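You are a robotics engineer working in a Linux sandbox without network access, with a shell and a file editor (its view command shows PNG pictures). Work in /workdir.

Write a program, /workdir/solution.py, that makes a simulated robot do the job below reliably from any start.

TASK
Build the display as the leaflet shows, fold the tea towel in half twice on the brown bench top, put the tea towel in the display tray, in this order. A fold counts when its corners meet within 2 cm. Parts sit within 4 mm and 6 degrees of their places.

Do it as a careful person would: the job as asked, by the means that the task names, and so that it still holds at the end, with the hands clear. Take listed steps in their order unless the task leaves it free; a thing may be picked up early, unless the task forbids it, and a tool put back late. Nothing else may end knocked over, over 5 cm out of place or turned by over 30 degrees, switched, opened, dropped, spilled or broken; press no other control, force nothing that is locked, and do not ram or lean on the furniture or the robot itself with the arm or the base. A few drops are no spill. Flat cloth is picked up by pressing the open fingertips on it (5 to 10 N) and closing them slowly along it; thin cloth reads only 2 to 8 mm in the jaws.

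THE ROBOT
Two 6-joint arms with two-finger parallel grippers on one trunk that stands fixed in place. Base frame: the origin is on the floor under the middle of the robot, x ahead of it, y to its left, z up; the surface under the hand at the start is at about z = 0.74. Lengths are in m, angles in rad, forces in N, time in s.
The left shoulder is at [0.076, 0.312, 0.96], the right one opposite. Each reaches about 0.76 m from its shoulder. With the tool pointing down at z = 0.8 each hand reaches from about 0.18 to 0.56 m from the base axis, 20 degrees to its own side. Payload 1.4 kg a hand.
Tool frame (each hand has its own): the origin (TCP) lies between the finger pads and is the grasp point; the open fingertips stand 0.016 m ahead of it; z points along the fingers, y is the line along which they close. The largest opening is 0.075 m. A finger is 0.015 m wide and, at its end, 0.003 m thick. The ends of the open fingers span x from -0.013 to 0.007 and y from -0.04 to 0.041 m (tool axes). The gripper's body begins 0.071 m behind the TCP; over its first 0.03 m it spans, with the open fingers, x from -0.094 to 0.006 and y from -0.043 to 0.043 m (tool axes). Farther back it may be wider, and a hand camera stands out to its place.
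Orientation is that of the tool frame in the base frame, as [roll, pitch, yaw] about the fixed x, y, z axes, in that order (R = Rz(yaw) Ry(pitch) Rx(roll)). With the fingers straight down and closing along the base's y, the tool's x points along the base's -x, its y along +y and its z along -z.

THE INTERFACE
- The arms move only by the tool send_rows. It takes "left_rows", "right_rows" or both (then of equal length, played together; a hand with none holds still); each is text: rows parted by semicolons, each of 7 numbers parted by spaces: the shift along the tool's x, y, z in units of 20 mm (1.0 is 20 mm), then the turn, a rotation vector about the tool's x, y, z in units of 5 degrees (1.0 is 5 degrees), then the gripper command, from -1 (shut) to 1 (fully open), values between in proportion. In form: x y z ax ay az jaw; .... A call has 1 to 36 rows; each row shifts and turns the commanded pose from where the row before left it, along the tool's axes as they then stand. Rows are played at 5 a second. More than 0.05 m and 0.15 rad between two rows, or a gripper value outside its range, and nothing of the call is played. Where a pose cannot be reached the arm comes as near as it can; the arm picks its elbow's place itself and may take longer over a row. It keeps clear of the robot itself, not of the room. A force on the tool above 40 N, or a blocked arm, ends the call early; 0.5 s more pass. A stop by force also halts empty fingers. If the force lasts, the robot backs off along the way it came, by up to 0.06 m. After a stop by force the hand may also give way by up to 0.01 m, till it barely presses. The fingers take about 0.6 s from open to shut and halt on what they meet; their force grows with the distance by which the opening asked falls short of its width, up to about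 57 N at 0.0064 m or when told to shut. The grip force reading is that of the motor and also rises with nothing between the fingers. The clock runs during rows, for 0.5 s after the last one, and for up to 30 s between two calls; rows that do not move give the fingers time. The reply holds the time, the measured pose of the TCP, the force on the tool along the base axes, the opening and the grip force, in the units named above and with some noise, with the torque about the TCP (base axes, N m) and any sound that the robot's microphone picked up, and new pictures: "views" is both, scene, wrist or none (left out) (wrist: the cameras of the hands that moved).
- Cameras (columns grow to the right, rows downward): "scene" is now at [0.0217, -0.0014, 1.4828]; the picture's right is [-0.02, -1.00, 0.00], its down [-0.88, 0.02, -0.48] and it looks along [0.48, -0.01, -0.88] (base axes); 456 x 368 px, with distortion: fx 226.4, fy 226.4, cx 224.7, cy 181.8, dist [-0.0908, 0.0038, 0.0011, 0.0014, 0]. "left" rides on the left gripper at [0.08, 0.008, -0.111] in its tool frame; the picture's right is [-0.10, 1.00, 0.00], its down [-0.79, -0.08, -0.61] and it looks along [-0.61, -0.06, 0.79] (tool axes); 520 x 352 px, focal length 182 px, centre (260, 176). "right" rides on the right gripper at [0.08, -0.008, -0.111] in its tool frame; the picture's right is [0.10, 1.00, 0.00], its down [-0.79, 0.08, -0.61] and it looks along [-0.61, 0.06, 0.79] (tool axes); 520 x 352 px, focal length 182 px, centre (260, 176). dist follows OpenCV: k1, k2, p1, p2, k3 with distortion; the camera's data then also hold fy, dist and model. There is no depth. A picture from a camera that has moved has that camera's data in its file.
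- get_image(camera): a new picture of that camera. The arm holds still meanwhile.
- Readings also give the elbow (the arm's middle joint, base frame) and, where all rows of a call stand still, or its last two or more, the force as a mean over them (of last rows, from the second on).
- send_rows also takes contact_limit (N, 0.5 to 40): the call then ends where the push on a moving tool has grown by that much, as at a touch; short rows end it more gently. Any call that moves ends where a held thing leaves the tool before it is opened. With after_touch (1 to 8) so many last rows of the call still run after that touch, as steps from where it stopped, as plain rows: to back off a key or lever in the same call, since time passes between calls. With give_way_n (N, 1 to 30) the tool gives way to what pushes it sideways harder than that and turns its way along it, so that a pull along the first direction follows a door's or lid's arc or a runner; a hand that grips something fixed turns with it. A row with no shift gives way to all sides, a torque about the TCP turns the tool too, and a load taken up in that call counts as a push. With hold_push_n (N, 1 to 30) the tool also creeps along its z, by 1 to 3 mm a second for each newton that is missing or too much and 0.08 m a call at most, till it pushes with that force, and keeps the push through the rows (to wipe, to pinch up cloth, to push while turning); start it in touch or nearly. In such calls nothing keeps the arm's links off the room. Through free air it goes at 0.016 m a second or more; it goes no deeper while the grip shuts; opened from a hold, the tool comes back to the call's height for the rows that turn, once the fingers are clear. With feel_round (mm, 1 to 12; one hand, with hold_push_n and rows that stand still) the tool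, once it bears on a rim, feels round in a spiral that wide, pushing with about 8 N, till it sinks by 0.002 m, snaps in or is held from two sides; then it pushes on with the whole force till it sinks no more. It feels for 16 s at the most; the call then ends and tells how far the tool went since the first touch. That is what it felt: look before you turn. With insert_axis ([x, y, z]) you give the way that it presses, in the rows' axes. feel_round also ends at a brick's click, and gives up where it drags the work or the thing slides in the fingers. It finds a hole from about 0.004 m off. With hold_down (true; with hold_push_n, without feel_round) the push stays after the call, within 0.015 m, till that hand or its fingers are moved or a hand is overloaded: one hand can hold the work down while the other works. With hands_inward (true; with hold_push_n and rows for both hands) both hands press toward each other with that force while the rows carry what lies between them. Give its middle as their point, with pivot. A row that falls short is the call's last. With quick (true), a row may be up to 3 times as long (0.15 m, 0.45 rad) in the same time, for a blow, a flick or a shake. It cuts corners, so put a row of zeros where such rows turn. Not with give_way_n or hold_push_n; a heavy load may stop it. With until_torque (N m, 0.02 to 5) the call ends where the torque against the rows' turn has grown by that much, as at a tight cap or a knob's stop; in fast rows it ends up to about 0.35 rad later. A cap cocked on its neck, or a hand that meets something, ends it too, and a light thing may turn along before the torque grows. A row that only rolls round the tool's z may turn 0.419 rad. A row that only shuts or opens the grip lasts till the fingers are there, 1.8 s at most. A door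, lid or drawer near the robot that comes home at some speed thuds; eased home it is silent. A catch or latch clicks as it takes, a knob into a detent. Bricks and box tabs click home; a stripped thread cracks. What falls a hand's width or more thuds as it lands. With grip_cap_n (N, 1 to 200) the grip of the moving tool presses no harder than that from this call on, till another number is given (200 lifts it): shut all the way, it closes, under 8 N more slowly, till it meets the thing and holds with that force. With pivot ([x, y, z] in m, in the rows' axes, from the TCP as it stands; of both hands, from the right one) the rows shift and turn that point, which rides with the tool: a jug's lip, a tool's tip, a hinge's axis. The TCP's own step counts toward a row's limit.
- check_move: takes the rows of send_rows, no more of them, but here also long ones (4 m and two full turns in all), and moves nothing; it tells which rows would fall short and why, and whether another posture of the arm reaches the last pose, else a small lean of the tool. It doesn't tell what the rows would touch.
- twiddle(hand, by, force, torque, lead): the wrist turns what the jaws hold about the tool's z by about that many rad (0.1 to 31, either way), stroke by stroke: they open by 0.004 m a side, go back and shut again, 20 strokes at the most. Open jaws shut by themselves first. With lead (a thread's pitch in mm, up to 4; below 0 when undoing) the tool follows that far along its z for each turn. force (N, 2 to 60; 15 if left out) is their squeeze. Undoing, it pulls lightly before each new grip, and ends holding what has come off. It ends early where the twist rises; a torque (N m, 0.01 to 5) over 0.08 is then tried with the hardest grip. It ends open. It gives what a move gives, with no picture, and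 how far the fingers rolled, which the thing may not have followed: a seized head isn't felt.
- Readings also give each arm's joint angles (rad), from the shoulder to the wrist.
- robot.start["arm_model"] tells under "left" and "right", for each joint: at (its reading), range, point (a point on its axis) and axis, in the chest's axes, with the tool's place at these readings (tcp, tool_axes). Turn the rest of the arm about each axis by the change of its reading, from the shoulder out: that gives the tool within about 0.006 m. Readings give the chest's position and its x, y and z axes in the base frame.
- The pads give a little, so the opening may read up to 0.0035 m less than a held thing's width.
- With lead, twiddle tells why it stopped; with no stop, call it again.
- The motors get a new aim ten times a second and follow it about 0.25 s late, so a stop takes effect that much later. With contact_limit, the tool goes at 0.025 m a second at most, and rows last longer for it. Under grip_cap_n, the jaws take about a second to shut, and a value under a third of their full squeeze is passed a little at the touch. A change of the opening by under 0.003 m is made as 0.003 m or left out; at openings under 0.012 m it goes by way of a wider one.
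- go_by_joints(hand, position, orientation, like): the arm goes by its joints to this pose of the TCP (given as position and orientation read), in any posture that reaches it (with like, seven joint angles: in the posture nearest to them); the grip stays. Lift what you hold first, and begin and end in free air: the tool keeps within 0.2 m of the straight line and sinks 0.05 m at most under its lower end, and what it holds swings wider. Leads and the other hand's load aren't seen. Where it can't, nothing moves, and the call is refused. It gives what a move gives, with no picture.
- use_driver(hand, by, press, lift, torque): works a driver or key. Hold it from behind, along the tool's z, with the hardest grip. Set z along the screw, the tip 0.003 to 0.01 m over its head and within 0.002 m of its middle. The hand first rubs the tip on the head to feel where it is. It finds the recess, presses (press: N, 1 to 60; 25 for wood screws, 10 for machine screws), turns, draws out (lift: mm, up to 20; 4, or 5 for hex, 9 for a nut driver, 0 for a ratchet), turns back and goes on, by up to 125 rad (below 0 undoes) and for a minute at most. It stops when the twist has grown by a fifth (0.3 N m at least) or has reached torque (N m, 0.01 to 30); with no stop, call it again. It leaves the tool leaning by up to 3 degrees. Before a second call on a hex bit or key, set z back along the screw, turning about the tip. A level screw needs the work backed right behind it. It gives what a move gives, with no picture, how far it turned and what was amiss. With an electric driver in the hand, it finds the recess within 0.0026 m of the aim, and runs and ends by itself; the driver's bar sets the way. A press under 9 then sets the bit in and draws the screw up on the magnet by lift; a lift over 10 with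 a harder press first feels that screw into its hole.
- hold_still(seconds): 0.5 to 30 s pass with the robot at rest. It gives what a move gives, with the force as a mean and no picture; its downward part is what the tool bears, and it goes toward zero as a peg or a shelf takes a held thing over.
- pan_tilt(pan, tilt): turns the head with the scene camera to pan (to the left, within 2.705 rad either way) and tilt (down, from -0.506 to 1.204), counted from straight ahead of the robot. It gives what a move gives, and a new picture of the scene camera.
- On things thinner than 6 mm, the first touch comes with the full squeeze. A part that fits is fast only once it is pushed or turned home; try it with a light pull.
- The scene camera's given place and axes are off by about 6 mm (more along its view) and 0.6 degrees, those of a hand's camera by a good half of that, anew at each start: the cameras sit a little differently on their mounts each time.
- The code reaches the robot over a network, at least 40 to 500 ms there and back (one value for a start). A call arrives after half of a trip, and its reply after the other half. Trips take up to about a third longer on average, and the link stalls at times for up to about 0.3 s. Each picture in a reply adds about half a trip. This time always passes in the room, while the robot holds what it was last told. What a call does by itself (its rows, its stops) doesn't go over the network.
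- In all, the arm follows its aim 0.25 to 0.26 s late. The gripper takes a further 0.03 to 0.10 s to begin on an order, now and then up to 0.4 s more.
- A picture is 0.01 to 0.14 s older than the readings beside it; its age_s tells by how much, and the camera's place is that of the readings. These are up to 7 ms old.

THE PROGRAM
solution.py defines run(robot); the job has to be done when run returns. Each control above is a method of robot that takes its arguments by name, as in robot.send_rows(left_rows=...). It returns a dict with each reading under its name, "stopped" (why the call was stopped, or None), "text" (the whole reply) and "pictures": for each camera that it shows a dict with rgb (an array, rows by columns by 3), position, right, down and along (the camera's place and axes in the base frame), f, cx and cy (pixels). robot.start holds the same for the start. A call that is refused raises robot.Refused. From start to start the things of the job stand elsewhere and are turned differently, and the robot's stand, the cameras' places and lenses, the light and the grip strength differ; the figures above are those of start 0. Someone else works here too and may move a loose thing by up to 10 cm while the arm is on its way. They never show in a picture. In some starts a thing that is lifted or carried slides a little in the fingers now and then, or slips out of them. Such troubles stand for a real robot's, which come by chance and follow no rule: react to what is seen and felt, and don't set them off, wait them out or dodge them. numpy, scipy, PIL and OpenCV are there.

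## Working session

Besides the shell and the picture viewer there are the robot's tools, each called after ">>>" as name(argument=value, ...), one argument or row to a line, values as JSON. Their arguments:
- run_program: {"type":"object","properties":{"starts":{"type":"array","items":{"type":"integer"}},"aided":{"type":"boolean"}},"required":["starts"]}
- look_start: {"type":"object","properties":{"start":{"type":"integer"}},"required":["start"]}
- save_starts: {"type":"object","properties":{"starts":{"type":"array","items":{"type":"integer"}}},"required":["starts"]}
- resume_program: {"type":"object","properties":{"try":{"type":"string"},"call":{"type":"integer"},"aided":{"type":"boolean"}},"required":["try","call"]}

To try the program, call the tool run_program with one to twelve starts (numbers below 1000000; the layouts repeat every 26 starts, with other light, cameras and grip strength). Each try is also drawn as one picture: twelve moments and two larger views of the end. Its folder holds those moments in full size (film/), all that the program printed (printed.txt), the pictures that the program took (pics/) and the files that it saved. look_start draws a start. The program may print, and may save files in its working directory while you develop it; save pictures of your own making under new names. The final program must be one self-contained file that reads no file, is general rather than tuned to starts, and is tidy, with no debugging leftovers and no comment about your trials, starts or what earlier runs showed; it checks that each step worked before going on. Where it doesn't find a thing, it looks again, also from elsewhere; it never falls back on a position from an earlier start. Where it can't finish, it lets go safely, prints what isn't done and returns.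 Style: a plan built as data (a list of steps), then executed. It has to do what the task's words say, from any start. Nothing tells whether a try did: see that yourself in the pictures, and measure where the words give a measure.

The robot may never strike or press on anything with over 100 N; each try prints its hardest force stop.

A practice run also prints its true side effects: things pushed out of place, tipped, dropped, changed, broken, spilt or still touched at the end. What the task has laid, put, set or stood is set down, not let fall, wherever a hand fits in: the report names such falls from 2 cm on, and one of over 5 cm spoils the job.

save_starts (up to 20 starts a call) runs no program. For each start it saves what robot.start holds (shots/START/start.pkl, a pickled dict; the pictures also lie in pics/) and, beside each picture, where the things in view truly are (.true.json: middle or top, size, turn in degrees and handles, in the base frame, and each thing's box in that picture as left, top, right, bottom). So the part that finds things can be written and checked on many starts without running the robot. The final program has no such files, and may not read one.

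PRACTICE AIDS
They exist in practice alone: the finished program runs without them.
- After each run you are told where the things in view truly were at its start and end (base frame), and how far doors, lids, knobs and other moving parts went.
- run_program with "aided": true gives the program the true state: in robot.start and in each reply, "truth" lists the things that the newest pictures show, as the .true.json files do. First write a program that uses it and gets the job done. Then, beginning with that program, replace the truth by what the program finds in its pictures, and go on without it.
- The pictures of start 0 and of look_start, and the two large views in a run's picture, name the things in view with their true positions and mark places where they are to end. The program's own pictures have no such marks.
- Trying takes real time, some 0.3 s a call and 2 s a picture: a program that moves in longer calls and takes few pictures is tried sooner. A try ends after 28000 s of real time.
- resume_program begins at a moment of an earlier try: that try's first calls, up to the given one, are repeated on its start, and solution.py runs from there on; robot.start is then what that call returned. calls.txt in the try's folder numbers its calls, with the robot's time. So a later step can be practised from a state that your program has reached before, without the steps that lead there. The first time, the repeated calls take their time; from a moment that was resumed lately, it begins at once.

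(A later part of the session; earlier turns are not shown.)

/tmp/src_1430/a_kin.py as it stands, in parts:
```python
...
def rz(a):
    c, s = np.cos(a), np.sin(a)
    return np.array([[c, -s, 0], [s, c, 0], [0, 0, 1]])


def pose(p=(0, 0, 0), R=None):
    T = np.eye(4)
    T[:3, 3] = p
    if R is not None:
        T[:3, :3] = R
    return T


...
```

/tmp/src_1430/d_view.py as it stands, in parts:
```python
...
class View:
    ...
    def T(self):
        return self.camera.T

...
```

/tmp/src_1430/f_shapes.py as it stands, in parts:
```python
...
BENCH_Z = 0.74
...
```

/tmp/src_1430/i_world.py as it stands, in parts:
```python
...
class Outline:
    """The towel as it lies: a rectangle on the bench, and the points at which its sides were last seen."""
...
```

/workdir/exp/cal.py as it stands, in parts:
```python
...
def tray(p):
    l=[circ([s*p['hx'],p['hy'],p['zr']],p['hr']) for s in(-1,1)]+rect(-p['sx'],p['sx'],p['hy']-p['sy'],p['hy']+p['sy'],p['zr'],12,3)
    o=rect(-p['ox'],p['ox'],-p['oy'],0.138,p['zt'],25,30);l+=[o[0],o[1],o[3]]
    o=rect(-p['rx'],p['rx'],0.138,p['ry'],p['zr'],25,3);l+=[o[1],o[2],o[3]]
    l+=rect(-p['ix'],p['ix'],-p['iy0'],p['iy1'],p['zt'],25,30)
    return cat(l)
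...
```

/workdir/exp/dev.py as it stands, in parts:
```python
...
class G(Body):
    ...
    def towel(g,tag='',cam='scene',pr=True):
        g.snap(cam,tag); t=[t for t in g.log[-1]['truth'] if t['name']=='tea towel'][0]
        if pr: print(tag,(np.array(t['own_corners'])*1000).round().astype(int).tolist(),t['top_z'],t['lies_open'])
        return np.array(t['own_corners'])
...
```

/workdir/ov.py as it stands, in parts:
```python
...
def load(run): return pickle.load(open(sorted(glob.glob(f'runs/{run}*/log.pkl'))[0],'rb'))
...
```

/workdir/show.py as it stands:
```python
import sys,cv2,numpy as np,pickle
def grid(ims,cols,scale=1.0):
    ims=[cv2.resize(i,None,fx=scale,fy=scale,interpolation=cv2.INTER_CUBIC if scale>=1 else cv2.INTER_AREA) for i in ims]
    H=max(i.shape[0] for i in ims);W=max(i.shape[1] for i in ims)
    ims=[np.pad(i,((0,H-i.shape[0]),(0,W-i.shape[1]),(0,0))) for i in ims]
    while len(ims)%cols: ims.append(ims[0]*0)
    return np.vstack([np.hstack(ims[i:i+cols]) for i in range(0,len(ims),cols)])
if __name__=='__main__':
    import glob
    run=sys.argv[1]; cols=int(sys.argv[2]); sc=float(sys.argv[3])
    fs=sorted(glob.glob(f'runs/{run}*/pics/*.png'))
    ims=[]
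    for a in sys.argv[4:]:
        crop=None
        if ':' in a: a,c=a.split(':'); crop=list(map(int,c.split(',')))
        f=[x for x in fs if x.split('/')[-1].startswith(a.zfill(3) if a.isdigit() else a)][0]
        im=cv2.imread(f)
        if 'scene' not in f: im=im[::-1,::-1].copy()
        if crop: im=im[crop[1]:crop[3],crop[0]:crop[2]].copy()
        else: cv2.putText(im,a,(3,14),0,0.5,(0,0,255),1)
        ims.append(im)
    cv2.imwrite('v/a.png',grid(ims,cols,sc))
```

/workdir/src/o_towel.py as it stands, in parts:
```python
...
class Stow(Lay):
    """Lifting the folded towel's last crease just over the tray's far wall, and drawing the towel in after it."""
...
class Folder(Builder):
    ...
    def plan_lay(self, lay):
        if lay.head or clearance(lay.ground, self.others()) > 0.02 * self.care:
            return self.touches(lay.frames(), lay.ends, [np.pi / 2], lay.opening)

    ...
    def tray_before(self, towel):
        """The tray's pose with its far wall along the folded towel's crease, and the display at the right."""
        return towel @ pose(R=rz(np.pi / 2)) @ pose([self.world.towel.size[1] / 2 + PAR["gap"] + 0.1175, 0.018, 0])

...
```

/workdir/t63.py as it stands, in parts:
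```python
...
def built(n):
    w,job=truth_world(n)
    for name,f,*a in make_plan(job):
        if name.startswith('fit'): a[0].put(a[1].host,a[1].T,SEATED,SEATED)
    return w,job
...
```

```bash
cd /workdir && cat src/h_rig.py src/j_moves.py
```

```text
OPENING = 0.075
DEAD_BAND = np.radians([[-0.53, -1.45, -0.9, -0.9, -0.7, -0.7], [0.5, 1.2, 0.6, 0.7, 0.6, 0.65]])
BACKLASH = np.radians([0.16, 0, 0, 0, 0, 0])
STIFFNESS = np.array([80.0, 80, 80, 15, 10, 10])
SLACK = spread(1.5, 0.35)


class Trouble(Exception):
    """A step did not work out."""


def jaw_for(width):
    return float(np.clip(2 * width / OPENING - 1, -1, 1))


def motor_pose(reply, side):
    return pose(reply[side + "_position"], Rotation.from_euler("xyz", reply[side + "_orientation"]).as_matrix())


def joint_readings(reply, side):
    """The six joint angles, taken from the tool's pose where that gives them more finely."""
    q = np.delete(np.array(reply[side + "_joint angles"], float), 2)
    finer = ik(side, motor_pose(reply, side))
    return finer if finer is not None and np.abs(finer - q).max() < 0.004 else q


class Arm:
    """One arm: what its motors report, the aim that it was last given, and its calibrated frames."""

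    def __init__(self, side, belief, start):
        self.side, self.belief = side, belief
        self.joints = Joints(belief, side, joint_readings(start, side))
        self.hand = Frame(belief, self.joints, pose(), SLACK)
        mount = inv(motor_pose(start, side)) @ stated_pose(start["pictures"][side])
        self.camera = Frame(belief, self.hand, mount, spread(3.0, 0.4))
        self.aim, self.aim_known, self.jaw, self.holding = self.q, True, 1.0, 0.0
        self.band, self.way, self.turned = DEAD_BAND.copy(), np.zeros(6), self.q
        self.read(start)

    @property
    def q(self):
        return self.joints.q

    @property
    def tool(self):
        return self.hand.T

    def read(self, reply):
        """Takes new readings; the farther the arm has gone, the less is known of its slack."""
        motors = joint_readings(reply, self.side)
        q = self.turned = np.clip(self.turned, motors - BACKLASH, motors + BACKLASH)
        gone = np.linalg.norm(q - self.q)
        if gone > 0.003:
            keep = np.exp(-gone / 0.7)
            self.hand.local = blend(pose(), self.hand.local, keep)
            self.belief.forget(self.hand, SLACK * (1.02 - keep ** 2), keep)
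        self.joints.q = q
        self.width = reply[self.side + "_gripper_width"]
        self.force = np.array(reply[self.side + "_contact_force"])

    def solve(self, T):
        """The motor readings at which the tool truly stands at T, or None."""
        q = ik(self.side, inv(self.joints.parent.T) @ T @ inv(self.hand.local))
        return None if q is None else q - self.joints.local

    def need(self, T):
        """The motor readings for a pose, or for one a little nearer where the arm is too short."""
        for nearer in np.arange(0, 0.025, 0.002):
            q = self.solve(shifted(T, unit(arm_base(self.side) - T[:3, 3]) * nearer))
            if q is not None:
                return q
        raise Trouble(f"the {self.side} arm cannot reach {T[:3, 3].round(3)}")

    def pressing(self, T, point, force):
        """The joint angles to aim at, so that the tool, held up at T by a touch at a point, presses with this force."""
        q, local = self.need(T), apply(inv(T), point)
        levers = np.array([apply(self.tool_at(q + turn), local) - apply(self.tool_at(q), local) for turn in np.eye(6) * 1e-5])
        return q + levers @ force / 1e-5 / STIFFNESS

    def ease(self, T):
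        """How far (rad) the arm stays from its limits and from full stretch with the tool at T."""
        q = self.solve(T)
        if q is None:
            return -1.0
        return min((q - Q_LOW).min(), (Q_HIGH - q).min(), 0.5 * (q[2] - FORE_BEND - 0.15))

    def comfort(self, T):
        """Rates a pose: higher away from the limits and with a straighter wrist."""
        ease = self.ease(T)
        return ease if ease < 0 else min(ease, 0.35) - 0.05 * np.abs(self.solve(T)[4:] - (np.pi / 2, 0)).sum()

    def tool_at(self, q):
        return self.joints.parent.T @ fk(self.side, q + self.joints.local) @ self.hand.local

    def solids(self, q, width):
        """The hand's and the links' solids at these joint angles; the upper arm comes last."""
        base = self.joints.parent.T
        return (hand_solids(self.side, self.tool_at(q), width)
                + [(s, base @ T) for s, T in link_solids(self.side, q + self.joints.local)])

    def aims_for(self, qs):
        """Aims that lead each joint by its friction band, so that the arm itself follows qs."""
        aims, here, self.way = [], self.q, np.zeros(6)
        idle = np.radians(0.12)
        lead = np.clip(self.aim - self.q, self.band[0] + idle, self.band[1] - idle)
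        for q in qs:
            going = np.abs(q - here) > np.radians(0.07)
            way = np.where(going, np.sign(q - here), self.way)
            self.way, self.turned = way, np.where(way != self.way, here, self.turned)
            here = np.where(going, q, here)
            aim = here + np.where(self.way == 0, lead, np.where(self.way > 0, self.band[1], self.band[0]))
            aims.append(np.clip(aim, Q_LOW + 0.005, Q_HIGH - 0.005))
        return aims

    def learn(self):
        """After a move through free air, the lead of each joint that was to move shows its band's edge."""
        self.aim_known &= np.abs(self.aim - self.q).max() < np.radians(3.5)
        for edge, way in enumerate((-1, 1)):
            change = np.where(self.way == way, self.aim - self.q - self.band[edge], 0)
            self.band[edge] += change
            self.band[1 - edge] += 0.4 * change
        self.band = np.clip(self.band, DEAD_BAND - np.radians(0.9), DEAD_BAND + np.radians(0.9))


class Rig:
    """Both arms and the calls that move them."""

    def __init__(self, robot, belief):
        self.robot = robot
        self.arm = {side: Arm(side, belief, robot.start) for side in SIDE}
        self.stopped, self.slipped = None, False

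    def take(self, reply):
        for arm in self.arm.values():
            arm.read(reply)
        self.stopped, self.slipped = reply["stopped"], "held thing left" in str(reply["stopped"])
        return reply

    def rows_for(self, aims, jaws):
        """Joint aims and jaw commands, cut into steps that the robot accepts."""
        count = max(len(a) for a in aims.values())
        tracks, rows = {}, {side: [] for side in aims}
        for side, a in aims.items():
            arm = self.arm[side]
            j = list(jaws.get(side, [arm.jaw]))
            tracks[side] = [np.r_[arm.aim, arm.jaw]] + [np.r_[a[min(k, len(a) - 1)], j[min(k, len(j) - 1)]]
                                                        for k in range(count)]
        for k in range(count):
            gaps = [gap(fk(side, t[k]), fk(side, t[k + 1])) for side, t in tracks.items()]
            parts = 1 + int(max(max(d / 0.042, a / 0.13) for d, a in gaps))
            for side, t in tracks.items():
                rows[side] += list(np.linspace(t[k], t[k + 1], parts + 1)[1:])
        return rows

    def play(self, aims, jaws=None):
        """Sends joint aims, one list per arm. Returns whether all of them were played."""
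        rows = self.rows_for(aims, jaws or {})
        for first in range(0, len(rows[next(iter(rows))]), 36):
            text = {}
            for side in rows:
                poses = [fk(side, self.arm[side].aim)] + [fk(side, row) for row in rows[side][first:first + 36]]
                lines = []
                for A, B, row in zip(poses, poses[1:], rows[side][first:]):
                    D = inv(A) @ B
                    numbers = [*(D[:3, 3] / 0.02), *(rotvec(D[:3, :3]) / np.radians(5)), np.clip(row[6], -1, 1)]
                    lines.append(" ".join(f"{v:.5f}" for v in numbers))
                text[side + "_rows"] = "; ".join(lines)
            reply = self.take(self.robot.send_rows(**text))
            for side in rows:
                arm, last = self.arm[side], rows[side][first:first + 36][-1]
                arm.aim, arm.jaw = last[:6], last[6]
                if self.stopped or f"{side} hand out of reach" in reply["text"]:
                    arm.aim, arm.aim_known = arm.q, arm.aim_known and self.slipped
            if self.stopped:
                return False
        return True

    def resync(self, side):
        """Gives the arm its own place as its aim, after a call that left the aim unknown."""
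        arm = self.arm[side]
        q, M = arm.q, fk(side, arm.q)
        angles = Rotation.from_matrix(M[:3, :3]).as_euler("xyz")
        self.take(self.robot.go_by_joints(hand=side, position=M[:3, 3].tolist(), orientation=angles.tolist(),
                                          like=np.insert(q, 2, 0.0).tolist()))
        arm.aim, arm.aim_known, arm.band = q, True, DEAD_BAND.copy()

    def track(self, paths, jaws=None, free=True):
        """Moves the arms through lists of joint angles; `free` says that they touch nothing."""
        aims = {side: self.arm[side].aims_for(qs) for side, qs in paths.items()}
        done = self.play({side: a + a[-1:] for side, a in aims.items()}, jaws)
        if done and free:
            for side in paths:
                self.arm[side].learn()
        return done

    def follow(self, paths, **options):
        """Moves the tools through lists of poses."""
        return self.track({side: [self.arm[side].need(T) for T in poses] for side, poses in paths.items()}, **options)

    def move(self, side, T, stride=0.02, turn=0.1, **options):
        return self.follow({side: line(self.arm[side].tool, T, stride, turn)}, **options)

    def settle(self, goals, within=0.001, tries=4):
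        """Corrects small misses of the tools in free air."""
        for _ in range(tries):
            off = {side: [T] for side, T in goals.items() if np.dot(gap(self.arm[side].tool, T), (1, 0.06)) > within}
            if not off:
                return
            self.follow(off)

    def work_jaws(self, widths, rest=3):
        """Takes the jaws through lists of widths while the arms hold still."""
        return self.play({side: [self.arm[side].aim] * (len(steps) + rest) for side, steps in widths.items()},
                         {side: [jaw_for(width) for width in steps] for side, steps in widths.items()})

    def set_jaws(self, widths, rows=1, rest=3):
        return self.work_jaws({side: np.linspace((self.arm[side].jaw + 1) * OPENING / 2, width, rows + 1)[1:]
                               for side, width in widths.items()}, rest)


OTHER = {"left": "right", "right": "left"}
SIGHT = np.array([-np.sin(0.26), 0, np.cos(0.26)])
EYE = np.array([0.08, 0, -0.111])


def viewpoint(target, distance, heading, tilt, aside=0.0):
    """The tool pose at which the hand's camera sees a target just past the fingers, or to one side of them."""
    R = tool_axes(heading, tilt)
    return pose(target - R @ SIGHT * distance, rz(aside) @ R) @ pose(-EYE)


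def drawn_back(T, distance):
    return T @ pose([0, 0, -distance])


def grow_trees(start, goal, passable):
    """Joint angles that lead from start to goal, found by growing a tree from each end; or None."""
    rng, trees = np.random.default_rng(0), [[[start]], [[goal]]]
    low = np.maximum(np.minimum(start, goal) - 0.8, Q_LOW + (0.05, 0.05, 0.45, 0.05, 0.05, 0.05))
    high = np.minimum(np.maximum(start, goal) + 0.8, Q_HIGH - 0.05)

    def nearest(tree, q):
        return min(tree, key=lambda branch: np.linalg.norm((branch[-1] - q) * (3, 3, 2, 1, 1, 0.7)))

    for k in range(500):
        aim = rng.uniform(low, high)
        branch = nearest(trees[k % 2], aim)
        q = branch[-1] + (aim - branch[-1]) * rng.uniform(0.05, 0.5)
        if passable(branch[-1], q):
            trees[k % 2].append(branch + [q])
            other = nearest(trees[1 - k % 2], q)
            if passable(q, other[-1]):
                way, stops = (branch + [q] + other[::-1])[::1 - 2 * (k % 2)], [start]
                while len(way) > 1:
                    way = way[next((j for j in range(len(way) - 1, 1, -1) if passable(way[0], way[j])), 1):]
                    stops.append(way[0])
                return stops
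    return None


class Mover:
    """Moves the arms through the room without touching what is known to be there."""

    def __init__(self, world):
        self.world, self.rig, self.arm = world, world.rig, world.arm
        self.care = 1.0

    def held(self, side):
        return [thing for thing in self.world.things if thing.parent is self.arm[side].hand]

    def obstacles(self, side, ignore=(), other_arm=True):
        other, held = self.arm[OTHER[side]], self.held(side)
        things = [s for thing in self.world.things if thing not in ignore and thing not in held for s in thing.solids]
        return things + BENCH + BEAM + (other.solids(other.q, other.width) if other_arm else [])

    def room(self, side, q, obstacles, width=None, enough=0.03, load=True):
        """The least distance of the arm, and what it holds, from the obstacles at these joint angles."""
        arm = self.arm[side]
        solids = arm.solids(q, arm.width if width is None else width)
        held = [s for thing in self.held(side) if load for s in placed(thing.shape.solids, arm.tool_at(q) @ thing.local)]
        return min(clearance(solids[:-1] + held, obstacles, enough), clearance(solids[:-3] + held, solids[-1:], enough))

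    def fits(self, side, T, obstacles, margin, ease=0.1, **options):
        """Whether a pose keeps its margins to obstacles and limits; both shrink with `care` when a plan is hard to find."""
        arm, margin = self.arm[side], max(margin * self.care, 0.0005)
        return arm.ease(T) > ease * self.care and self.room(side, arm.solve(T), obstacles, enough=margin, **options) >= margin

    def within_reach(self, side, T):
        """The pose, drawn in toward the shoulder as far as needed."""
        inward = unit((arm_base(side) - T[:3, 3]) * (1, 1, 0))
        for _ in range(20):
            if self.arm[side].ease(T) > 0.1:
                break
            T = shifted(T, inward * 0.015)
        return T

    def route(self, side, T):
        """A clear way to a pose, as joint angles, or None."""
        arm, obstacles = self.arm[side], self.obstacles(side)
        ends, poses = [arm.q, arm.need(T)], [arm.tool, T]
        rooms = [self.room(side, q, obstacles) for q in ends]

        def steps(a, b):
            count = 1 + int(max(gap(arm.tool_at(a), arm.tool_at(b))[0] / 0.025, np.abs(b - a).max() / 0.1))
            return list(np.linspace(a, b, count + 1)[1:])

        def clear(q):
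            away = [np.dot(gap(arm.tool_at(q), P), (1, 0.05)) for P in poses]
            need = min(margin, *(room - 0.003 + 12 * margin * d for room, d in zip(rooms, away)))
            return self.room(side, q, obstacles, enough=max(need, 0.001)) >= need

        def passable(a, b):
            path = steps(a, b)
            return all(clear(q) for q in path[3::4] + path[1::4] + path[::2])

        for margin in (0.025, 0.012):
            stops = None
            for lifts in ((), (0.04, 0.04), (0.1, 0.03), (0.03, 0.1), (0.1, 0.1), (0.17, 0.17)):
                detour = [self.within_reach(side, shifted(P, UP * lift)) for P, lift in zip(poses, lifts)]
                if all(arm.ease(P) > 0.02 for P in detour):
                    way = [ends[0], *map(arm.solve, detour), ends[1]]
                    if all(map(passable, way, way[1:])):
                        stops = way
                        break
            stops = stops or grow_trees(*ends, passable)
            if stops:
                return [q for a, b in zip(stops, stops[1:]) for q in steps(a, b)]
        return None

    def go(self, side, T):
        """Goes to a pose through free air."""
        arm = self.arm[side]
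        for _ in range(2):
            if not arm.aim_known:
                self.rig.resync(side)
            path = self.route(side, T)
            if path is None:
                raise Trouble(f"no clear way for the {side} arm")
            before = path[-2] if len(path) > 1 else arm.q
            path[-1:] = [before + (path[-1] - before) * share for share in (0.6, 0.9, 1.0)]
            if not self.rig.track({side: path}):
                raise Trouble(f"the {side} arm was stopped: {self.rig.stopped}")
            if arm.aim_known:
                return
        raise Trouble(f"the {side} arm does not follow its aim")

    def park(self, side):
        """Takes a hand out to its own side, clear of the head's view."""
        self.go(side, pose([0.36, -0.56 * SIDE[side], 1.1], tool_axes(-0.35 * SIDE[side], 1.3)))

    def make_way(self, side, place):
        """Parks a hand that is near a place where the other one is to work."""
        if np.linalg.norm((self.arm[side].tool[:3, 3] - place)[:2]) < 0.35:
            self.park(side)

    def viewpoints(self, side, target, wishes, more_obstacles=()):
        """Clear poses near the wished (distance, heading from the shoulder's, tilt) that look at a target."""
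        outward, obstacles = heading_of(target - arm_base(side)), self.obstacles(side) + list(more_obstacles)
        for distance, heading, tilt in wishes:
            for more in (0, 0.04, 0.08, 0.14):
                T = self.within_reach(side, viewpoint(target, distance + more, outward + heading, tilt + more))
                if self.fits(side, T, obstacles, 0.03):
                    yield T
                    break
```

```bash
cd /workdir && sed -n 1,110p src/n_display.py; cat t63.py
```

```text
LABEL_DEPTH, POST_DEPTH, SIGN_DEPTH, HOOP_DEPTH = 0.014, 0.022, 0.02, 0.018
WATCH_VIEWS = [(heading, tilt, aside) for heading in (-0.9, -0.6, -0.3, 0, 0.3, 0.6) for tilt in (1.1, 0.9, 0.7)
               for aside in (-0.5, 0, 0.5)]


# Ways into a tight socket. A part leans so that one corner dips in, slides to the socket's wall and is stood up
# against that. Each way gives that corner and where it first touches (mm along and across), then its stages: the
# lean along and across and the twist (degrees), and the force along, across and up (N).
PEG_WAY = ((0, 6), (0, -4), [(0, 20, 0, 0, 3, -2), (0, 20, 0, 0, 2, -3), (0, 0, 0, 0, 1.2, -3.5)])
WAYS = {
    POST: PEG_WAY,
    HOOP: PEG_WAY,
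    SIGN: ((0, 6), (0, 4), [(0, 20, 0, 0, -2.5, -2), (0, 20, 0, 1.5, -1.2, -2), (0, 20, 0, -1.5, -1.2, -2),
                            (0, 0, 0, 0, -1, -4)]),
    LABEL: ((35, 6), (-4, -4), [(7, 20, 3, 3, 2.5, -2), (7, 20, 3, 3, 0.6, -2), (0, 20, 3, 1.5, 0.3, -2.5),
                                (0, 20, 0, 0, 2, -2), (0, 0, 0, 0, 1.2, -4)]),
}


class Socket:
    """The place of a part: its pose on the thing that takes it, and how deep it goes in there."""

    def __init__(self, host, point, depth):
        self.host, self.local, self.depth = host, pose(np.array(point) - UP * depth), depth
        self.misses = 0

    @property
    def T(self):
        return self.host.T @ self.local


class Entry:
    """One way of a part into its socket: its turn there, and the directions along and across."""

    def __init__(self, socket, shape, turn, along, across):
        self.socket, self.turn, self.axes = socket, pose(R=rz(turn)), np.array([along, across, UP])
        corner, start, stages = WAYS[shape]
        self.corner, self.start = np.array(corner) @ self.axes[:2] / 1000, np.array([*start, 0.0])
        self.leans, self.forces = np.hsplit(np.array(stages, float), 2)

    @property
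    def seat(self):
        return self.socket.T @ self.turn

    def pose(self, lean, at):
        """The part's pose at this lean, with its corner so many mm from the socket's mouth."""
        place = self.corner + UP * self.socket.depth + at @ self.axes / 1000
        R = rot(np.cross(*self.axes[:2]) * np.radians(lean[2])) @ rot(np.cross(UP, np.radians(lean) @ self.axes))
        return self.socket.T @ pose(place, R) @ pose(-self.corner) @ self.turn

    def over(self, height):
        return self.pose(self.leans[0], self.start + UP * height)

    def holds(self, T):
        """Whether a part at T sits in the socket."""
        off = inv(self.seat) @ T
        return np.hypot(*off[:2, 3]) < 0.009 and off[2, 3] < 0.004 and off[2, 2] > np.cos(0.14)

    def reached(self, T):
        """Where the corner is, with the part at T."""
        place = apply(inv(self.socket.T) @ T @ inv(self.turn), self.corner)
        return self.axes @ (place - self.corner - UP * self.socket.depth) * 1000


class Builder(Handler):
    """Moves the tray and fits the parts of the display."""

    def tray_path(self, goal):
        """Poses that slide the tray toward a goal, swerving round the towel and the leaflet."""
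        world = self.world
        outlines = [world.towel.corners] + [world.leaflet.corners] * world.leaflet.known
        return slide_path(on_bench(world.tray.T), goal, TRAY.corners, outlines, 0.02)

    def move_tray(self, goal):
        tray, arm = self.world.tray, self.arm["right"]
        for _ in range(4):
            self.locate(tray)
            path = self.tray_path(goal)
            distance, angle = gap(tray.T, path[-1])
            if distance < 0.02 and angle < 0.1:
                return
            for count in (len(path), len(path) * 2 // 3, len(path) // 3):
                poses = [tray.T] + path[:count][::-3]
                rated = [(min(min(arm.ease(T @ g.T) for T in poses), 0.3) - 0.3 * g.cost, g) for g in TRAY_GRASPS]
                grasp = next((g for ease, g in sorted(rated, key=lambda entry: -entry[0])
                              if ease > 0.03 and self.can_hold("right", tray, g, tray.T, 0.008)), None)
                if grasp:
                    self.drag_tray(grasp, goal, count / len(path))
                    break
        raise Trouble("the tray does not get to its place")

    def drag_tray(self, grasp, goal, share):
        tray, arm = self.world.tray, self.arm["right"]
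        self.come_to("right", tray, grasp)
        self.rig.set_jaws({"right": 0.0}, rows=5)
        path, G = self.tray_path(goal), inv(on_bench(tray.T)) @ arm.tool
        if arm.width > 0.002:
            self.rig.follow({"right": [T @ G for T in path[:round(len(path) * share)]]}, free=False)
            tray.put(None, on_bench(arm.tool @ inv(G)), STANDING, STANDING)
        self.let_go("right", grasp.opening, 0.07)
        self.look("right", [tray])

    def building_place(self):
        towel = self.world.towel.corners
        return pose([max(0.36, towel[:, 0].min() + 0.09), towel[:, 1].min() - 0.06 - RAIL_Y, BENCH_Z])

    def entries(self, part, grasp, socket):
        """The entries by which the right hand can bring a part into its socket with this grasp, the best first."""
from t18 import *
def built(n):
    w,job=truth_world(n)
    for name,f,*a in make_plan(job):
        if name.startswith('fit'): a[0].put(a[1].host,a[1].T,SEATED,SEATED)
    return w,job
if __name__=='__main__':
  w,job=built(5);print(w.front)
  w.towel=Outline(pose([0.36,0.12,BENCH_Z],rz(np.pi/2)),(0.235,0.16))
  w.tray.put(None,pose([0.40,-0.17,BENCH_Z],rz(np.pi)),STANDING,STANDING)
  tall=[s for t in w.things if t is not w.tray for s in t.solids]+BEAM
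  for lean in (0.6,0.3):
   PAR['lean3']=PAR['swing3']=lean
   goal=w.tray.T@pose([0.08-0.046,-0.028,0.005])
   lay=job.stow_lay(goal);fr=lay.frames()
   for side,s in SIDE.items():
    for out in (0.065,0.085,0.105):
      row=[]
      for tilt in (-0.4,-0.2,0,0.2,0.45):
        G=touch_pose(s*out,-s*np.pi/2,tilt);arm=job.arm[side];P=[S@G for S in fr]
        e=min(map(arm.ease,P))
        if e<0: row.append('   e%.2f    '%e);continue
        row.append('e%.2f %3d %3d'%(e,1000*min(job.room(side,arm.solve(T),tall,0.03) for T in P),1000*min(job.room(side,arm.solve(T),w.tray.solids,0.03) for T in P)))
      print(lean,side,out,' | '.join(row))
```

```bash
cd /workdir && cat > t70.py <<'E'
from t63 import *
import time
for n in (0,1,2):
  w,job=built(n);print('layout',n,w.front,'leaflet',w.leaflet.T[:2,3].round(2),'block',w.block.T[:2,3].round(2))
  w.towel=Outline(pose([.35,0,BENCH_Z],rz(np.pi/2)),(0.232,0.158));job.care=1.0
  for xt in (max(0.3,w.front+.06),max(0.3,w.front+.06)+.02):
   for y in (-0.04,-0.08,-0.12,-0.16):
    txt=''
    goal=pose([xt+.1175+.035+.079,y,BENCH_Z],rz(np.pi/2));w.towel=Outline(goal,w.towel.size);w.tray.local=job.tray_before(goal)
    for lean,inset in product((0.45,0.25,0.1),(0.035,0.05)):
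        r=job.plan_lay(Stow(w.towel,w.tray.T,lean,inset))
        txt+=' %.2f/%d:'%(lean,inset*1000)+(' '.join('%.0f'%(-np.degrees(np.arcsin(G[2,0]))) for G in r.values()) if r else '-')
    print(xt,y,txt)
E
time python3 t70.py; grep -n "RAIL_Y\|^TRAY" src/f_shapes.py | head
```

```text
layout 0 0.254 leaflet [0.91 0.04] block [0.55 0.46]
0.314 -0.04  0.45/35:- 0.45/50:- 0.25/35:- 0.25/50:- 0.10/35:- 0.10/50:-
0.314 -0.08  0.45/35:- 0.45/50:- 0.25/35:- 0.25/50:- 0.10/35:- 0.10/50:-
0.314 -0.12  0.45/35:- 0.45/50:- 0.25/35:- 0.25/50:- 0.10/35:- 0.10/50:-
0.314 -0.16  0.45/35:- 0.45/50:- 0.25/35:- 0.25/50:- 0.10/35:- 0.10/50:-
0.334 -0.04  0.45/35:- 0.45/50:- 0.25/35:- 0.25/50:- 0.10/35:- 0.10/50:-
0.334 -0.08  0.45/35:- 0.45/50:- 0.25/35:- 0.25/50:- 0.10/35:- 0.10/50:-
0.334 -0.12  0.45/35:- 0.45/50:- 0.25/35:- 0.25/50:- 0.10/35:- 0.10/50:-
0.334 -0.16  0.45/35:- 0.45/50:- 0.25/35:- 0.25/50:- 0.10/35:- 0.10/50:-
layout 1 0.349 leaflet [0.91 0.04] block [0.5  0.39]
0.409 -0.04  0.45/35:- 0.45/50:- 0.25/35:- 0.25/50:- 0.10/35:- 0.10/50:-
0.409 -0.08  0.45/35:- 0.45/50:- 0.25/35:- 0.25/50:- 0.10/35:- 0.10/50:-
0.409 -0.12  0.45/35:- 0.45/50:- 0.25/35:- 0.25/50:- 0.10/35:- 0.10/50:-
0.409 -0.16  0.45/35:- 0.45/50:- 0.25/35:- 0.25/50:- 0.10/35:- 0.10/50:-
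0.429 -0.04  0.45/35:- 0.45/50:- 0.25/35:- 0.25/50:- 0.10/35:- 0.10/50:-
0.429 -0.08  0.45/35:- 0.45/50:- 0.25/35:- 0.25/50:- 0.10/35:- 0.10/50:-
0.429 -0.12  0.45/35:- 0.45/50:- 0.25/35:- 0.25/50:- 0.10/35:- 0.10/50:-
0.429 -0.16  0.45/35:- 0.45/50:- 0.25/35:- 0.25/50:- 0.10/35:- 0.10/50:-
layout 2 0.254 leaflet [ 0.84 -0.11] block [0.46 0.27]
0.314 -0.04  0.45/35:- 0.45/50:- 0.25/35:- 0.25/50:- 0.10/35:- 0.10/50:-
0.314 -0.08  0.45/35:- 0.45/50:- 0.25/35:- 0.25/50:- 0.10/35:- 0.10/50:-
0.314 -0.12  0.45/35:- 0.45/50:- 0.25/35:- 0.25/50:- 0.10/35:- 0.10/50:-
0.314 -0.16  0.45/35:- 0.45/50:- 0.25/35:- 0.25/50:- 0.10/35:- 0.10/50:-
0.334 -0.04  0.45/35:- 0.45/50:- 0.25/35:- 0.25/50:- 0.10/35:- 0.10/50:-
0.334 -0.08  0.45/35:- 0.45/50:- 0.25/35:- 0.25/50:- 0.10/35:- 0.10/50:-
0.334 -0.12  0.45/35:- 0.45/50:- 0.25/35:- 0.25/50:- 0.10/35:- 0.10/50:-
0.334 -0.16  0.45/35:- 0.45/50:- 0.25/35:- 0.25/50:- 0.10/35:- 0.10/50:-
56:RAIL_Y, RAIL_Z, HOLE_X = 0.150, 0.028, 0.060
73:TRAY = Shape([box(0.235, 0.324, 0, 0.005)] + [
79:    + [loop(0.036, RAIL_Y - 0.0066, RAIL_Y + 0.0066, RAIL_Z, 0.004)]
80:    + [circle(pose([s * HOLE_X, RAIL_Y, RAIL_Z]), 0.0063) for s in (-1, 1)], "pine",
82:    pits=np.array([[(s * x, RAIL_Y, RAIL_Z) for x in pair] for s in (-1, 1) for pair in ((HOLE_X, 0.08), (0.025, 0.09), (0.008, 0.1))]))
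real	0m57.007s
user	0m56.846s
sys	0m0.175s
```

```bash
cd /workdir && cat src/i_world.py; cat t18.py | head -40
```

```text
STANDING = spread(np.array([12, 12, 0.3]), np.array([0.05, 0.05, 6]))
UNEVEN = spread(np.array([2, 2, 1]), np.array([1.5, 1.5, 3]))
SEATED = spread(np.array([0.5, 0.4, 0.4]), np.array([1.2, 1.2, 1.2]))
JAW_SHADE = slabs((-0.06, 0.005, -0.02, 0.02, -0.06), (-0.06, 0.005, -0.02, 0.02, 0.016))
FINGERTIP = np.array([0.0047, 0.002, 0.0164])
CHECK, STRIPE = 0.046, 0.015
FACING = np.array([[1.0, 0, 0], [0, 1, 0], [-1, 0, 0], [0, -1, 0]])


class Thing(Frame):
    """A rigid thing in the room."""

    def __init__(self, belief, name, shape):
        super().__init__(belief, None, pose(), STANDING)
        self.name, self.shape, self.known, self.play = name, shape, False, STANDING

    def put(self, parent, T, doubt, play):
        """Believes the thing to be at T, fixed to a parent; `play` is how far it may come to shift there."""
        self.reset(parent, T, doubt)
        self.known, self.play = True, play

    @property
    def solids(self):
        return placed(self.shape.solids, self.T) if self.known else []

    @property
    def middle(self):
        return apply(self.T, self.shape.middle)

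    @property
    def corners(self):
        return apply(self.T, self.shape.corners)


def doubt_about(point, R, doubt, T):
    """A doubt given about a point along the axes R, in the axes of a thing at T."""
    A = np.linalg.solve(twist_map(T), twist_map(pose(point, R)))
    return A @ doubt @ A.T


def on_bench(T, rest=pose()):
    """The pose near T at which a thing lies flat on the bench, in one of its ways to rest."""
    flat = pose(UP * BENCH_Z, rz(heading_of(T[:3, :3] @ rest[0, :3]))) @ rest
    return shifted(flat, (T - flat)[:3, 3] * (1, 1, 0))


class Sighting:
    """Points of a frame and the pixels at which they were seen."""

    def __init__(self, points, uv):
        self.points, self.uv = np.repeat(points, 2, 0), np.repeat(uv, 2, 0)
        self.normals, self.weights = np.tile(np.eye(2), (len(uv), 1)), np.full(2 * len(uv), 1 / 0.4 ** 2)


class Outline:
    """The towel as it lies: a rectangle on the bench, and the points at which its sides were last seen."""

    def __init__(self, T, size):
        self.T, self.size, self.seen = T, np.array(size, float), [np.zeros((0, 3))] * 4

    @property
    def middle(self):
        return self.T[:3, 3]

    @property
    def corners(self):
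        return apply(self.T, lattice((-0.5, 0.5), (-0.5, 0.5), (0, 0), (2, 2, 1)) * np.r_[self.size, 0])

    def bulge(self, side):
        """How far the middle of a side stands out beyond its ends."""
        P = apply(inv(self.T), self.seen[side])
        along = P @ FACING[side - 1] * 2 / self.size[1 - side % 2]
        return -np.polyfit(along, P @ FACING[side], 2)[0] if len(P) > 20 else 0.0

    def complete(self, size):
        """Places a side that is hidden or hangs over the bench's edge by the opposite side and the towel's known size."""
        for k, out in enumerate(FACING):
            if len(self.seen[k]) < 0.6 * len(self.seen[k - 2]) and self.T[0, :3] @ out < -0.7:
                self.T = self.T @ pose(out * (size - self.size)[k % 2] / 2)
                self.size[k % 2] = size[k % 2]

    def fit(self, seen):
        """Moves the sides onto points that were seen on them; a side without any follows the opposite one."""
        side = np.concatenate([np.full(len(points), k) for k, points in enumerate(seen)])
        P, n = apply(inv(self.T), np.vstack(seen)), FACING[side]
        A, b = np.c_[np.eye(4)[side], np.cross(P, n)[:, 2]], (P * n).sum(1) - np.tile(self.size / 2, 2)[side]
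        habit = np.array([[1, 0, 1, 0, 0], [0, 1, 0, 1, 0]])
        prior, weights = habit.T @ habit * 0.3 + np.eye(5) * 1e-4, np.ones(len(b))
        for width in (0.01, 0.005, 0.003, 0.003):
            d = np.linalg.solve(A.T @ (A * weights[:, None]) + prior, A.T @ (b * weights))
            weights = 1 / (1 + ((A @ d - b) / width) ** 2)
        self.T = self.T @ pose(R=rz(-d[4])) @ pose([*(d[:2] - d[2:4]) / 2, 0])
        self.size, self.seen = self.size + d[:2] + d[2:4], seen


class World:
    """What is known of the robot and the things around it, and how pictures add to that."""

    def __init__(self, robot):
        self.belief = Belief()
        self.rig = Rig(robot, self.belief)
        self.arm = self.rig.arm
        self.neck = Frame(self.belief, None, stated_pose(robot.start["pictures"]["scene"]), spread(0.5, 0.05))
        self.head = Frame(self.belief, self.neck, pose(), spread(np.array([6, 6, 10]), 0.6))
        self.things = [Thing(self.belief, name, shape) for name, shape in (
            ("leaflet", LEAFLET), ("tray", TRAY), ("post block", BLOCK), ("sign", SIGN), ("label", LABEL),
            ("hoop", HOOP), ("first post", POST), ("second post", POST))]
        self.leaflet, self.tray, self.block, self.sign, self.label, self.hoop, *self.posts = self.things
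        self.towel, self.front, self.stripes, self.rail_votes = None, None, np.ones(2), 0.0

    def picture(self, camera):
        picture = self.rig.robot.get_image(camera=camera)["pictures"][camera]
        return View(picture, self.head if camera == "scene" else self.arm[camera].camera)

    def turn_head(self, pan, tilt):
        picture = self.rig.take(self.rig.robot.pan_tilt(pan=pan, tilt=tilt))["pictures"]["scene"]
        self.neck.local = stated_pose(picture)
        return View(picture, self.head)

    def screens(self, view, thing=None):
        """Everything that can hide a thing in this view."""
        out = [(s, T, 0.001) for other in self.things if other is not thing for s, T in other.solids]
        out += [(s, T, 0.004) for s, T in BEAM[:1]]
        for arm in self.arm.values():
            if view.camera is arm.camera:
                out += [(s, T, 0.002) for s, T in fingers(arm.tool, arm.width) + placed(PALM, arm.tool)]
                if thing and thing.shape is POST and thing.parent is arm.hand:
                    out.append((JAW_SHADE, arm.tool, 0.0))
            else:
                out += [(s, T, 0.004) for s, T in arm.solids(arm.q, arm.width)]
        return out

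    def sight_fingertips(self, side):
        """Calibrates where the hand's camera sits from its open fingertips before a light wall."""
        arm, view = self.arm[side], self.picture(side)
        tips = np.array([FINGERTIP * (1, s, 1) + (0, s * arm.width / 2, 0) for s in (-1, 1)])
        grey, found = view.rgb.mean(2), []
        offsets = np.stack(np.meshgrid(*[np.arange(-14, 14, 0.25)] * 2), -1)
        for tip in tips:
            guess, back = view.project(apply(arm.tool, [tip, tip - (0.01, 0, 0.02)]))
            patch = sample(grey, guess + offsets)
            labels, _ = ndimage.label(patch < (np.percentile(patch, 3) + np.percentile(patch, 70)) / 2)
            finger = offsets[labels == 1 + np.bincount(labels.ravel(), minlength=2)[1:].argmax()]
            if not len(finger):
                return False
            reach = finger @ unit(guess - back)
            found.append(guess + finger[reach > reach.max() - 0.6].mean(0))
        return self.belief.fuse(view, arm.hand, Sighting(tips, np.array(found)), 20)

    def see(self, view, thing):
        """Refines the pose of a thing near where it is believed. Returns whether it was recognised, None if hidden."""
        shape, screens = thing.shape, self.screens(view, thing)
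        shown, whole = (len(in_sight(view, shape, thing.T, some)[0]) for some in (screens, []))
        if not thing.known or shown < max(15, 0.3 * whole):
            return None
        if shape is HOOP and abs(unit(thing.middle - view.T[:3, 3]) @ thing.T[:3, 1]) < 0.3:
            return None
        doubt = self.belief.between(thing, view.camera) + spread(0.7, 0.4)
        match = max((Match(view, shape, anneal(view, shape, thing.T, 2 * doubt, screens, stages), doubt, screens)
                     for stages in (FINE, COARSE)), key=lambda match: match.merit)
        if match.quality < 0.75:
            wide = doubt + thing.play
            moved = Match(view, shape, anneal(view, shape, thing.T, wide, screens), wide, screens)
            if moved.good and moved.merit > match.merit + 0.18:
                self.belief.forget(thing, thing.play, 1.0)
                match = moved
        if match.good and not self.belief.fuse(view, thing, match, 35):
            self.belief.forget(thing, thing.play, 1.0)
            return self.belief.fuse(view, thing, match, 70)
        return match.good if match.count >= 15 else None

    def orient_tray(self, view):
        """Counts what a picture tells about which end of the tray has the rail, and turns the belief if need be."""
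        tray, screens = self.tray, self.screens(view, self.tray)
        doubt = self.belief.between(tray, view.camera) + spread(np.array([3, 10, 0.5]), np.array([0.2, 0.2, 1]))
        kept, turned = (Match(view, TRAY, anneal(view, TRAY, T, doubt, screens), doubt, screens)
                        for T in (tray.T, tray.T @ pose([0, -0.012, 0], rz(np.pi))))
        self.rail_votes += kept.merit - turned.merit
        if self.rail_votes < 0:
            tray.put(None, on_bench(turned.T), STANDING, STANDING)
            self.rail_votes *= -1
            self.see(view, tray)

    def seeds(self, view, thing, rest, near, radius):
        """Spots on the bench where the picture has the colour of a thing that rests this way."""
        shape, cell = thing.shape, 0.005
        z = BENCH_Z + apply(rest, shape.middle)[2]
        xs, ys = np.arange(0.12, 0.95, cell), np.arange(-0.85, 0.85, cell)
        P = np.stack(np.meshgrid(xs, ys, [z], indexing="ij"), -1).reshape(-1, 3)
        uv = view.project(P)
        tint, blue = (sample(view.tint(colour), uv) * view.shows(uv) for colour in (shape.colour, "blue"))
        size = 0.15 * np.ptp(shape.corners, axis=0).max() / cell
        blobs = (ndimage.gaussian_filter((tint - blue).reshape(len(xs), -1), size)
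                 - 1.8 * ndimage.gaussian_filter(tint.reshape(len(xs), -1), 4 * size))
        peaks = ((blobs == ndimage.maximum_filter(blobs, 7)) & (blobs > 0.02)).ravel()
        peaks = np.nonzero(peaks & (np.linalg.norm(P[:, :2] - near[:2], axis=1) < radius))[0]
        peaks = peaks[~hidden(view.T[:3, 3], P[peaks], self.screens(view, thing))]
        return P[peaks[np.argsort(-blobs.ravel()[peaks])[:10]]]

    def find(self, view, thing, near, radius, any_way=False, seeds=None):
        """Searches a part of the bench for a thing. Returns whether it was found."""
        shape, screens, guesses = thing.shape, self.screens(view, thing), []
        size = np.ptp(shape.corners, axis=0).max()
        shifts = lattice((-0.12 * size, 0.12 * size), (-0.12 * size, 0.12 * size), (0, 0), (7, 7, 1))
        for rest in shape.rests if any_way else shape.rests[:1]:
            for seed in self.seeds(view, thing, rest, near, radius) if seeds is None else seeds:
                tries = []
                for yaw in np.radians(np.arange(0, 360, 12)):
                    T = pose(R=rz(yaw)) @ rest
                    T = shifted(T, seed - apply(T, shape.middle))
                    scores = rate(view, shape, T, np.c_[shifts @ T[:3, :3], 0 * shifts], screens, 2.0)
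                    tries.append((scores.max(), shifted(T, shifts[scores.argmax()]), rest))
                guesses += sorted(tries, key=lambda guess: -guess[0])[:3]
        best, others = None, [s for other in self.things if other is not thing and not other.parent for s in other.solids]
        for _, T, rest in sorted(guesses, key=lambda guess: -guess[0])[:6]:
            play = doubt_about(apply(T, shape.middle), np.eye(3), STANDING + any_way * UNEVEN, T)
            doubt = play + doubt_about(apply(T, shape.middle), np.eye(3), spread(np.array([30 * size] * 2 + [2]), 0.6), T)
            T = anneal(view, shape, T, doubt, screens)
            for start in [T] + [T @ pose([0, y, 0], rz(np.pi)) for y in (0, -0.024) if shape is TRAY]:
                match = Match(view, shape, start, doubt, screens)
                if match.good and match.score > 0.8 and (best is None or match.score > best[0].score) and (
                        any_way or clearance(placed(shape.solids, match.T), others) > -0.004):
                    best = match, on_bench(match.T, rest), play
        if best is None:
            return False
        thing.put(None, best[1], best[2], best[2])
        self.belief.fuse(view, thing, best[0])
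        return True

    def cloth_map(self, view, cell):
        """The bench from above: places, how blue each one is, and whether the picture shows it."""
        xs, ys = np.arange(0.1, 0.9, cell), np.arange(-0.8, 0.7, cell)
        P = np.stack(np.meshgrid(xs, ys, [BENCH_Z + 0.002], indexing="ij"), -1)[:, :, 0]
        uv = view.project(P)
        shown = view.shows(uv)
        shown[shown] = ~hidden(view.T[:3, 3], P[shown], self.screens(view))
        return P, uv, shown

    def find_towel(self, view):
        """Finds the towel's rough outline as the largest patch with its blue in it, near where it is expected."""
        P, uv, shown = self.cloth_map(view, 0.004)
        blue = (sample(view.tint("blue"), uv) > 0.6) & shown
        pale = ndimage.binary_opening((sample(view.tones(), uv)[..., 0] > 0.33) & shown)
        labels, count = ndimage.label(pale & ndimage.binary_dilation(blue, iterations=4))
        away = np.linalg.norm(P[blue] - (self.towel.middle if self.towel else (0.42, 0, BENCH_Z)), axis=1)
        votes = np.bincount(labels[blue], np.exp(-(away / 0.35) ** 2), count + 2)[1:]
        if votes.max() < 200:
            return False
        middle, size, turn = cv2.minAreaRect(P[labels == 1 + votes.argmax()][:, :2].astype(np.float32))
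        quarters = round((turn - (np.degrees(heading_of(self.towel.T[:3, 0])) if self.towel else 90)) / 90)
        before = self.towel
        self.towel = Outline(pose([*middle, BENCH_Z], rz(np.radians(turn - 90 * quarters))), size[::1 - 2 * (quarters % 2)])
        self.trace_towel(view)
        if before:
            self.towel.complete(before.size)
        else:
            self.front = self.towel.corners[:, 0].min() - 0.025
        return True

    def read_stripes(self, view):
        """Notes to which side of the flat towel's middle the stripe lies, along the axis that runs across the picture."""
        axis = np.abs(self.towel.T[1, :2]).argmax()
        self.stripes[axis] = np.sign(self.stripe(view, self.towel.T @ pose(R=rz(axis * np.pi / 2)), 0.12, 0.1) or 1)

    def stripe(self, view, T, length=CHECK, width=0.02):
        """How far along x the towel's nearest light stripe lies from the origin of a frame on it; None if unseen."""
        local = lattice((-length, length), (-width, width), (0.004, 0.004), (90, 15, 1))
        P = apply(T, local)
        uv = view.project(P)
        shown = view.shows(uv) & ~hidden(view.T[:3, 3], P, self.screens(view))
        angles = local[shown, :1] * 2 * np.pi / CHECK * (1, 2, 3)
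        terms = np.c_[np.cos(angles), np.sin(angles), np.ones(len(angles))]
        fit = np.linalg.lstsq(terms, -sample(view.tones(), uv)[shown, 0], rcond=None)[0]
        if shown.mean() < 0.3 or np.hypot(fit[0], fit[3]) < 0.06:
            return None
        return np.arctan2(fit[3], fit[0]) * CHECK / (2 * np.pi)

    def cloth_edge(self, view, T, half, out, reach=0.03):
        """Points at which the cloth ends, sought across a line that runs to either side of a frame's y axis."""
        count = int(half / 0.0025)
        P = apply(T, lattice((-half, half), (out - reach, out + reach), (0, 0), (count, int(reach / 0.0005), 1)))
        P = P.reshape(-1, count, 3).swapaxes(0, 1)
        uv = view.project(P)
        shown = view.shows(uv)
        shown[shown] = ~hidden(view.T[:3, 3], P[shown], self.screens(view))
        cloth = np.clip((sample(view.tones(), uv)[..., 0] - 0.3) / 0.15, -1, 1) * shown
        ends = np.clip(np.cumsum(cloth, 1).argmax(1), 8, P.shape[1] - 10)
        return np.array([(row[k] + row[k + 1]) / 2 for row, tone, k in zip(P, cloth, ends)
                         if tone[k - 8:k].mean() > 0.6 and tone[k + 2:k + 9].mean() < -0.6]).reshape(-1, 3)

    def trace_towel(self, view):
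        """Refines the towel's outline from its edges in a picture."""
        towel = self.towel
        seen = [self.cloth_edge(view, towel.T @ pose(UP * 0.002, rz((k - 1) * np.pi / 2)), towel.size[1 - k % 2] / 2 - 0.008,
                                towel.size[k % 2] / 2) for k in range(4)]
        if sum(map(len, seen)) > 10:
            towel.fit(seen)
from lib import *
class R: pass
def truth_world(n):
    r=R();r.start=pickle.load(open(f'shots/{n}/start.pkl','rb'));w=World(r);job=Job(w)
    tr={t['name']:t for t in json.load(open(f'shots/{n}/pics/000_scene.true.json'))['things'] if 'centre' in t}
    P=lambda k:pose([*tr[k]['centre'][:2],BENCH_Z],rz(np.radians(tr[k]['yaw'])))
    for th,k in ((w.tray,'display tray'),(w.block,'post block'),(w.sign,'dark green sign'),(w.label,'cream label block'),(w.leaflet,'display leaflet')):
        if k in tr: th.put(None,P(k),STANDING,STANDING)
    for th,x in zip([w.hoop,*w.posts],BLOCK_PLACES): th.put(w.block,w.block.T@pose([x,0,0.004]),SEATED,SEATED)
    C=np.array(tr['tea towel']['own_corners']);w.towel=Outline(pose([*C.mean(0)[:2],BENCH_Z],rz(heading_of(C[2]-C[1]))),(0.461,0.317));w.front=C[:,0].min()-0.025
    w.leaflet.put(None,pickle.load(open('leaflets.pkl','rb'))[n],STANDING,STANDING)
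    for s in SIDE: w.arm[s].joints.q=ik(s,pose([0.36,-0.56*SIDE[s],1.1],tool_axes(-0.35*SIDE[s],1.3)))
    return w,job
def desc(g): return '%.1f/w%.0f/t%.0f'%(g.cost,g.width*1000,np.degrees(np.arccos(-g.T[2,2])))
if __name__=='__main__':
  for n in map(int,sys.argv[1:]):
    w,job=truth_world(n);w.tray.put(None,job.building_place(),STANDING,STANDING);s='%d '%n
    for name,f,*a in make_plan(job):
        if not name.startswith('fit'): continue
        part,sock=a;t0=time.time();way=job.way_on(part,job.holds(part,part.T),sock)
        s+='| %s '%part.name[:3]+('NONE' if way is None else desc(way[1])+(' '+desc(way[2][2]) if way[2][0]==job.hand_over else ' '+way[2][0].__name__[:3]))+' %.0fs'%(time.time()-t0)
        part.put(sock.host,sock.T,SEATED,SEATED)
    print(s,flush=True)
```

```bash
cd /workdir && cat > t71.py <<'E'
from lib import *
for n in range(26):
    J=json.load(open(f'shots/{n}/pics/000_scene.true.json'))['things']
    if n==0: print([t['name'] for t in J]);print([t for t in J if 'bench' in t['name']])
    tr={t['name']:t for t in J}
    C=np.array(tr['tea towel']['own_corners']);b=[t for t in J if 'bench' in t['name']][0]
    c=b.get('top',b.get('centre'));print(n,'front %.3f yaw %.1f'%(c[0]-min(b['size'][:2])/2,b['yaw']),'towel near %.3f'%C[:,0].min(),'diff %.3f'%(C[:,0].min()-c[0]+min(b['size'][:2])/2), np.round(c,2))
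E
python3 t71.py
```

```text
['display tray', 'sign post', 'sign post', 'dark green sign', 'cream label block', 'little woven hoop', 'tea towel', 'brown bench top', 'display tray', 'post block']
[{'name': 'brown bench top', 'top': [0.63, 0.1, 0.74], 'size': [1.34, 0.78], 'yaw': -90.0}]
0 front 0.240 yaw -90.0 towel near 0.279 diff 0.039 [0.63 0.1  0.74]
1 front 0.290 yaw -90.0 towel near 0.374 diff 0.084 [0.68 0.05 0.74]
2 front 0.240 yaw -90.0 towel near 0.279 diff 0.039 [ 0.63 -0.1   0.74]
3 front 0.190 yaw -90.0 towel near 0.199 diff 0.009 [0.58 0.   0.74]
4 front 0.240 yaw -90.0 towel near 0.286 diff 0.046 [0.63 0.   0.74]
5 front 0.240 yaw -90.0 towel near 0.279 diff 0.039 [ 0.63 -0.05  0.74]
6 front 0.190 yaw -90.0 towel near 0.236 diff 0.046 [ 0.58 -0.1   0.74]
7 front 0.240 yaw -90.0 towel near 0.279 diff 0.039 [0.63 0.05 0.74]
8 front 0.190 yaw -90.0 towel near 0.258 diff 0.068 [0.58 0.05 0.74]
9 front 0.140 yaw -90.0 towel near 0.179 diff 0.039 [0.53 0.05 0.74]
10 front 0.190 yaw -90.0 towel near 0.237 diff 0.047 [0.58 0.05 0.74]
11 front 0.190 yaw -90.0 towel near 0.239 diff 0.049 [0.58 0.05 0.74]
12 front 0.190 yaw -90.0 towel near 0.229 diff 0.039 [ 0.58 -0.05  0.74]
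13 front 0.190 yaw -90.0 towel near 0.229 diff 0.039 [0.58 0.   0.74]
14 front 0.240 yaw -90.0 towel near 0.279 diff 0.039 [ 0.63 -0.05  0.74]
15 front 0.190 yaw -90.0 towel near 0.229 diff 0.039 [0.58 0.1  0.74]
16 front 0.190 yaw -90.0 towel near 0.215 diff 0.025 [0.58 0.05 0.74]
17 front 0.240 yaw -90.0 towel near 0.279 diff 0.039 [0.63 0.05 0.74]
18 front 0.240 yaw -90.0 towel near 0.279 diff 0.039 [ 0.63 -0.1   0.74]
19 front 0.240 yaw -90.0 towel near 0.321 diff 0.081 [0.63 0.1  0.74]
20 front 0.240 yaw -90.0 towel near 0.298 diff 0.058 [0.63 0.1  0.74]
21 front 0.190 yaw -90.0 towel near 0.192 diff 0.002 [ 0.58 -0.05  0.74]
22 front 0.190 yaw -90.0 towel near 0.229 diff 0.039 [ 0.58 -0.05  0.74]
23 front 0.240 yaw -90.0 towel near 0.279 diff 0.039 [ 0.63 -0.1   0.74]
24 front 0.190 yaw -90.0 towel near 0.242 diff 0.052 [0.58 0.05 0.74]
25 front 0.290 yaw -90.0 towel near 0.330 diff 0.040 [0.68 0.05 0.74]
```

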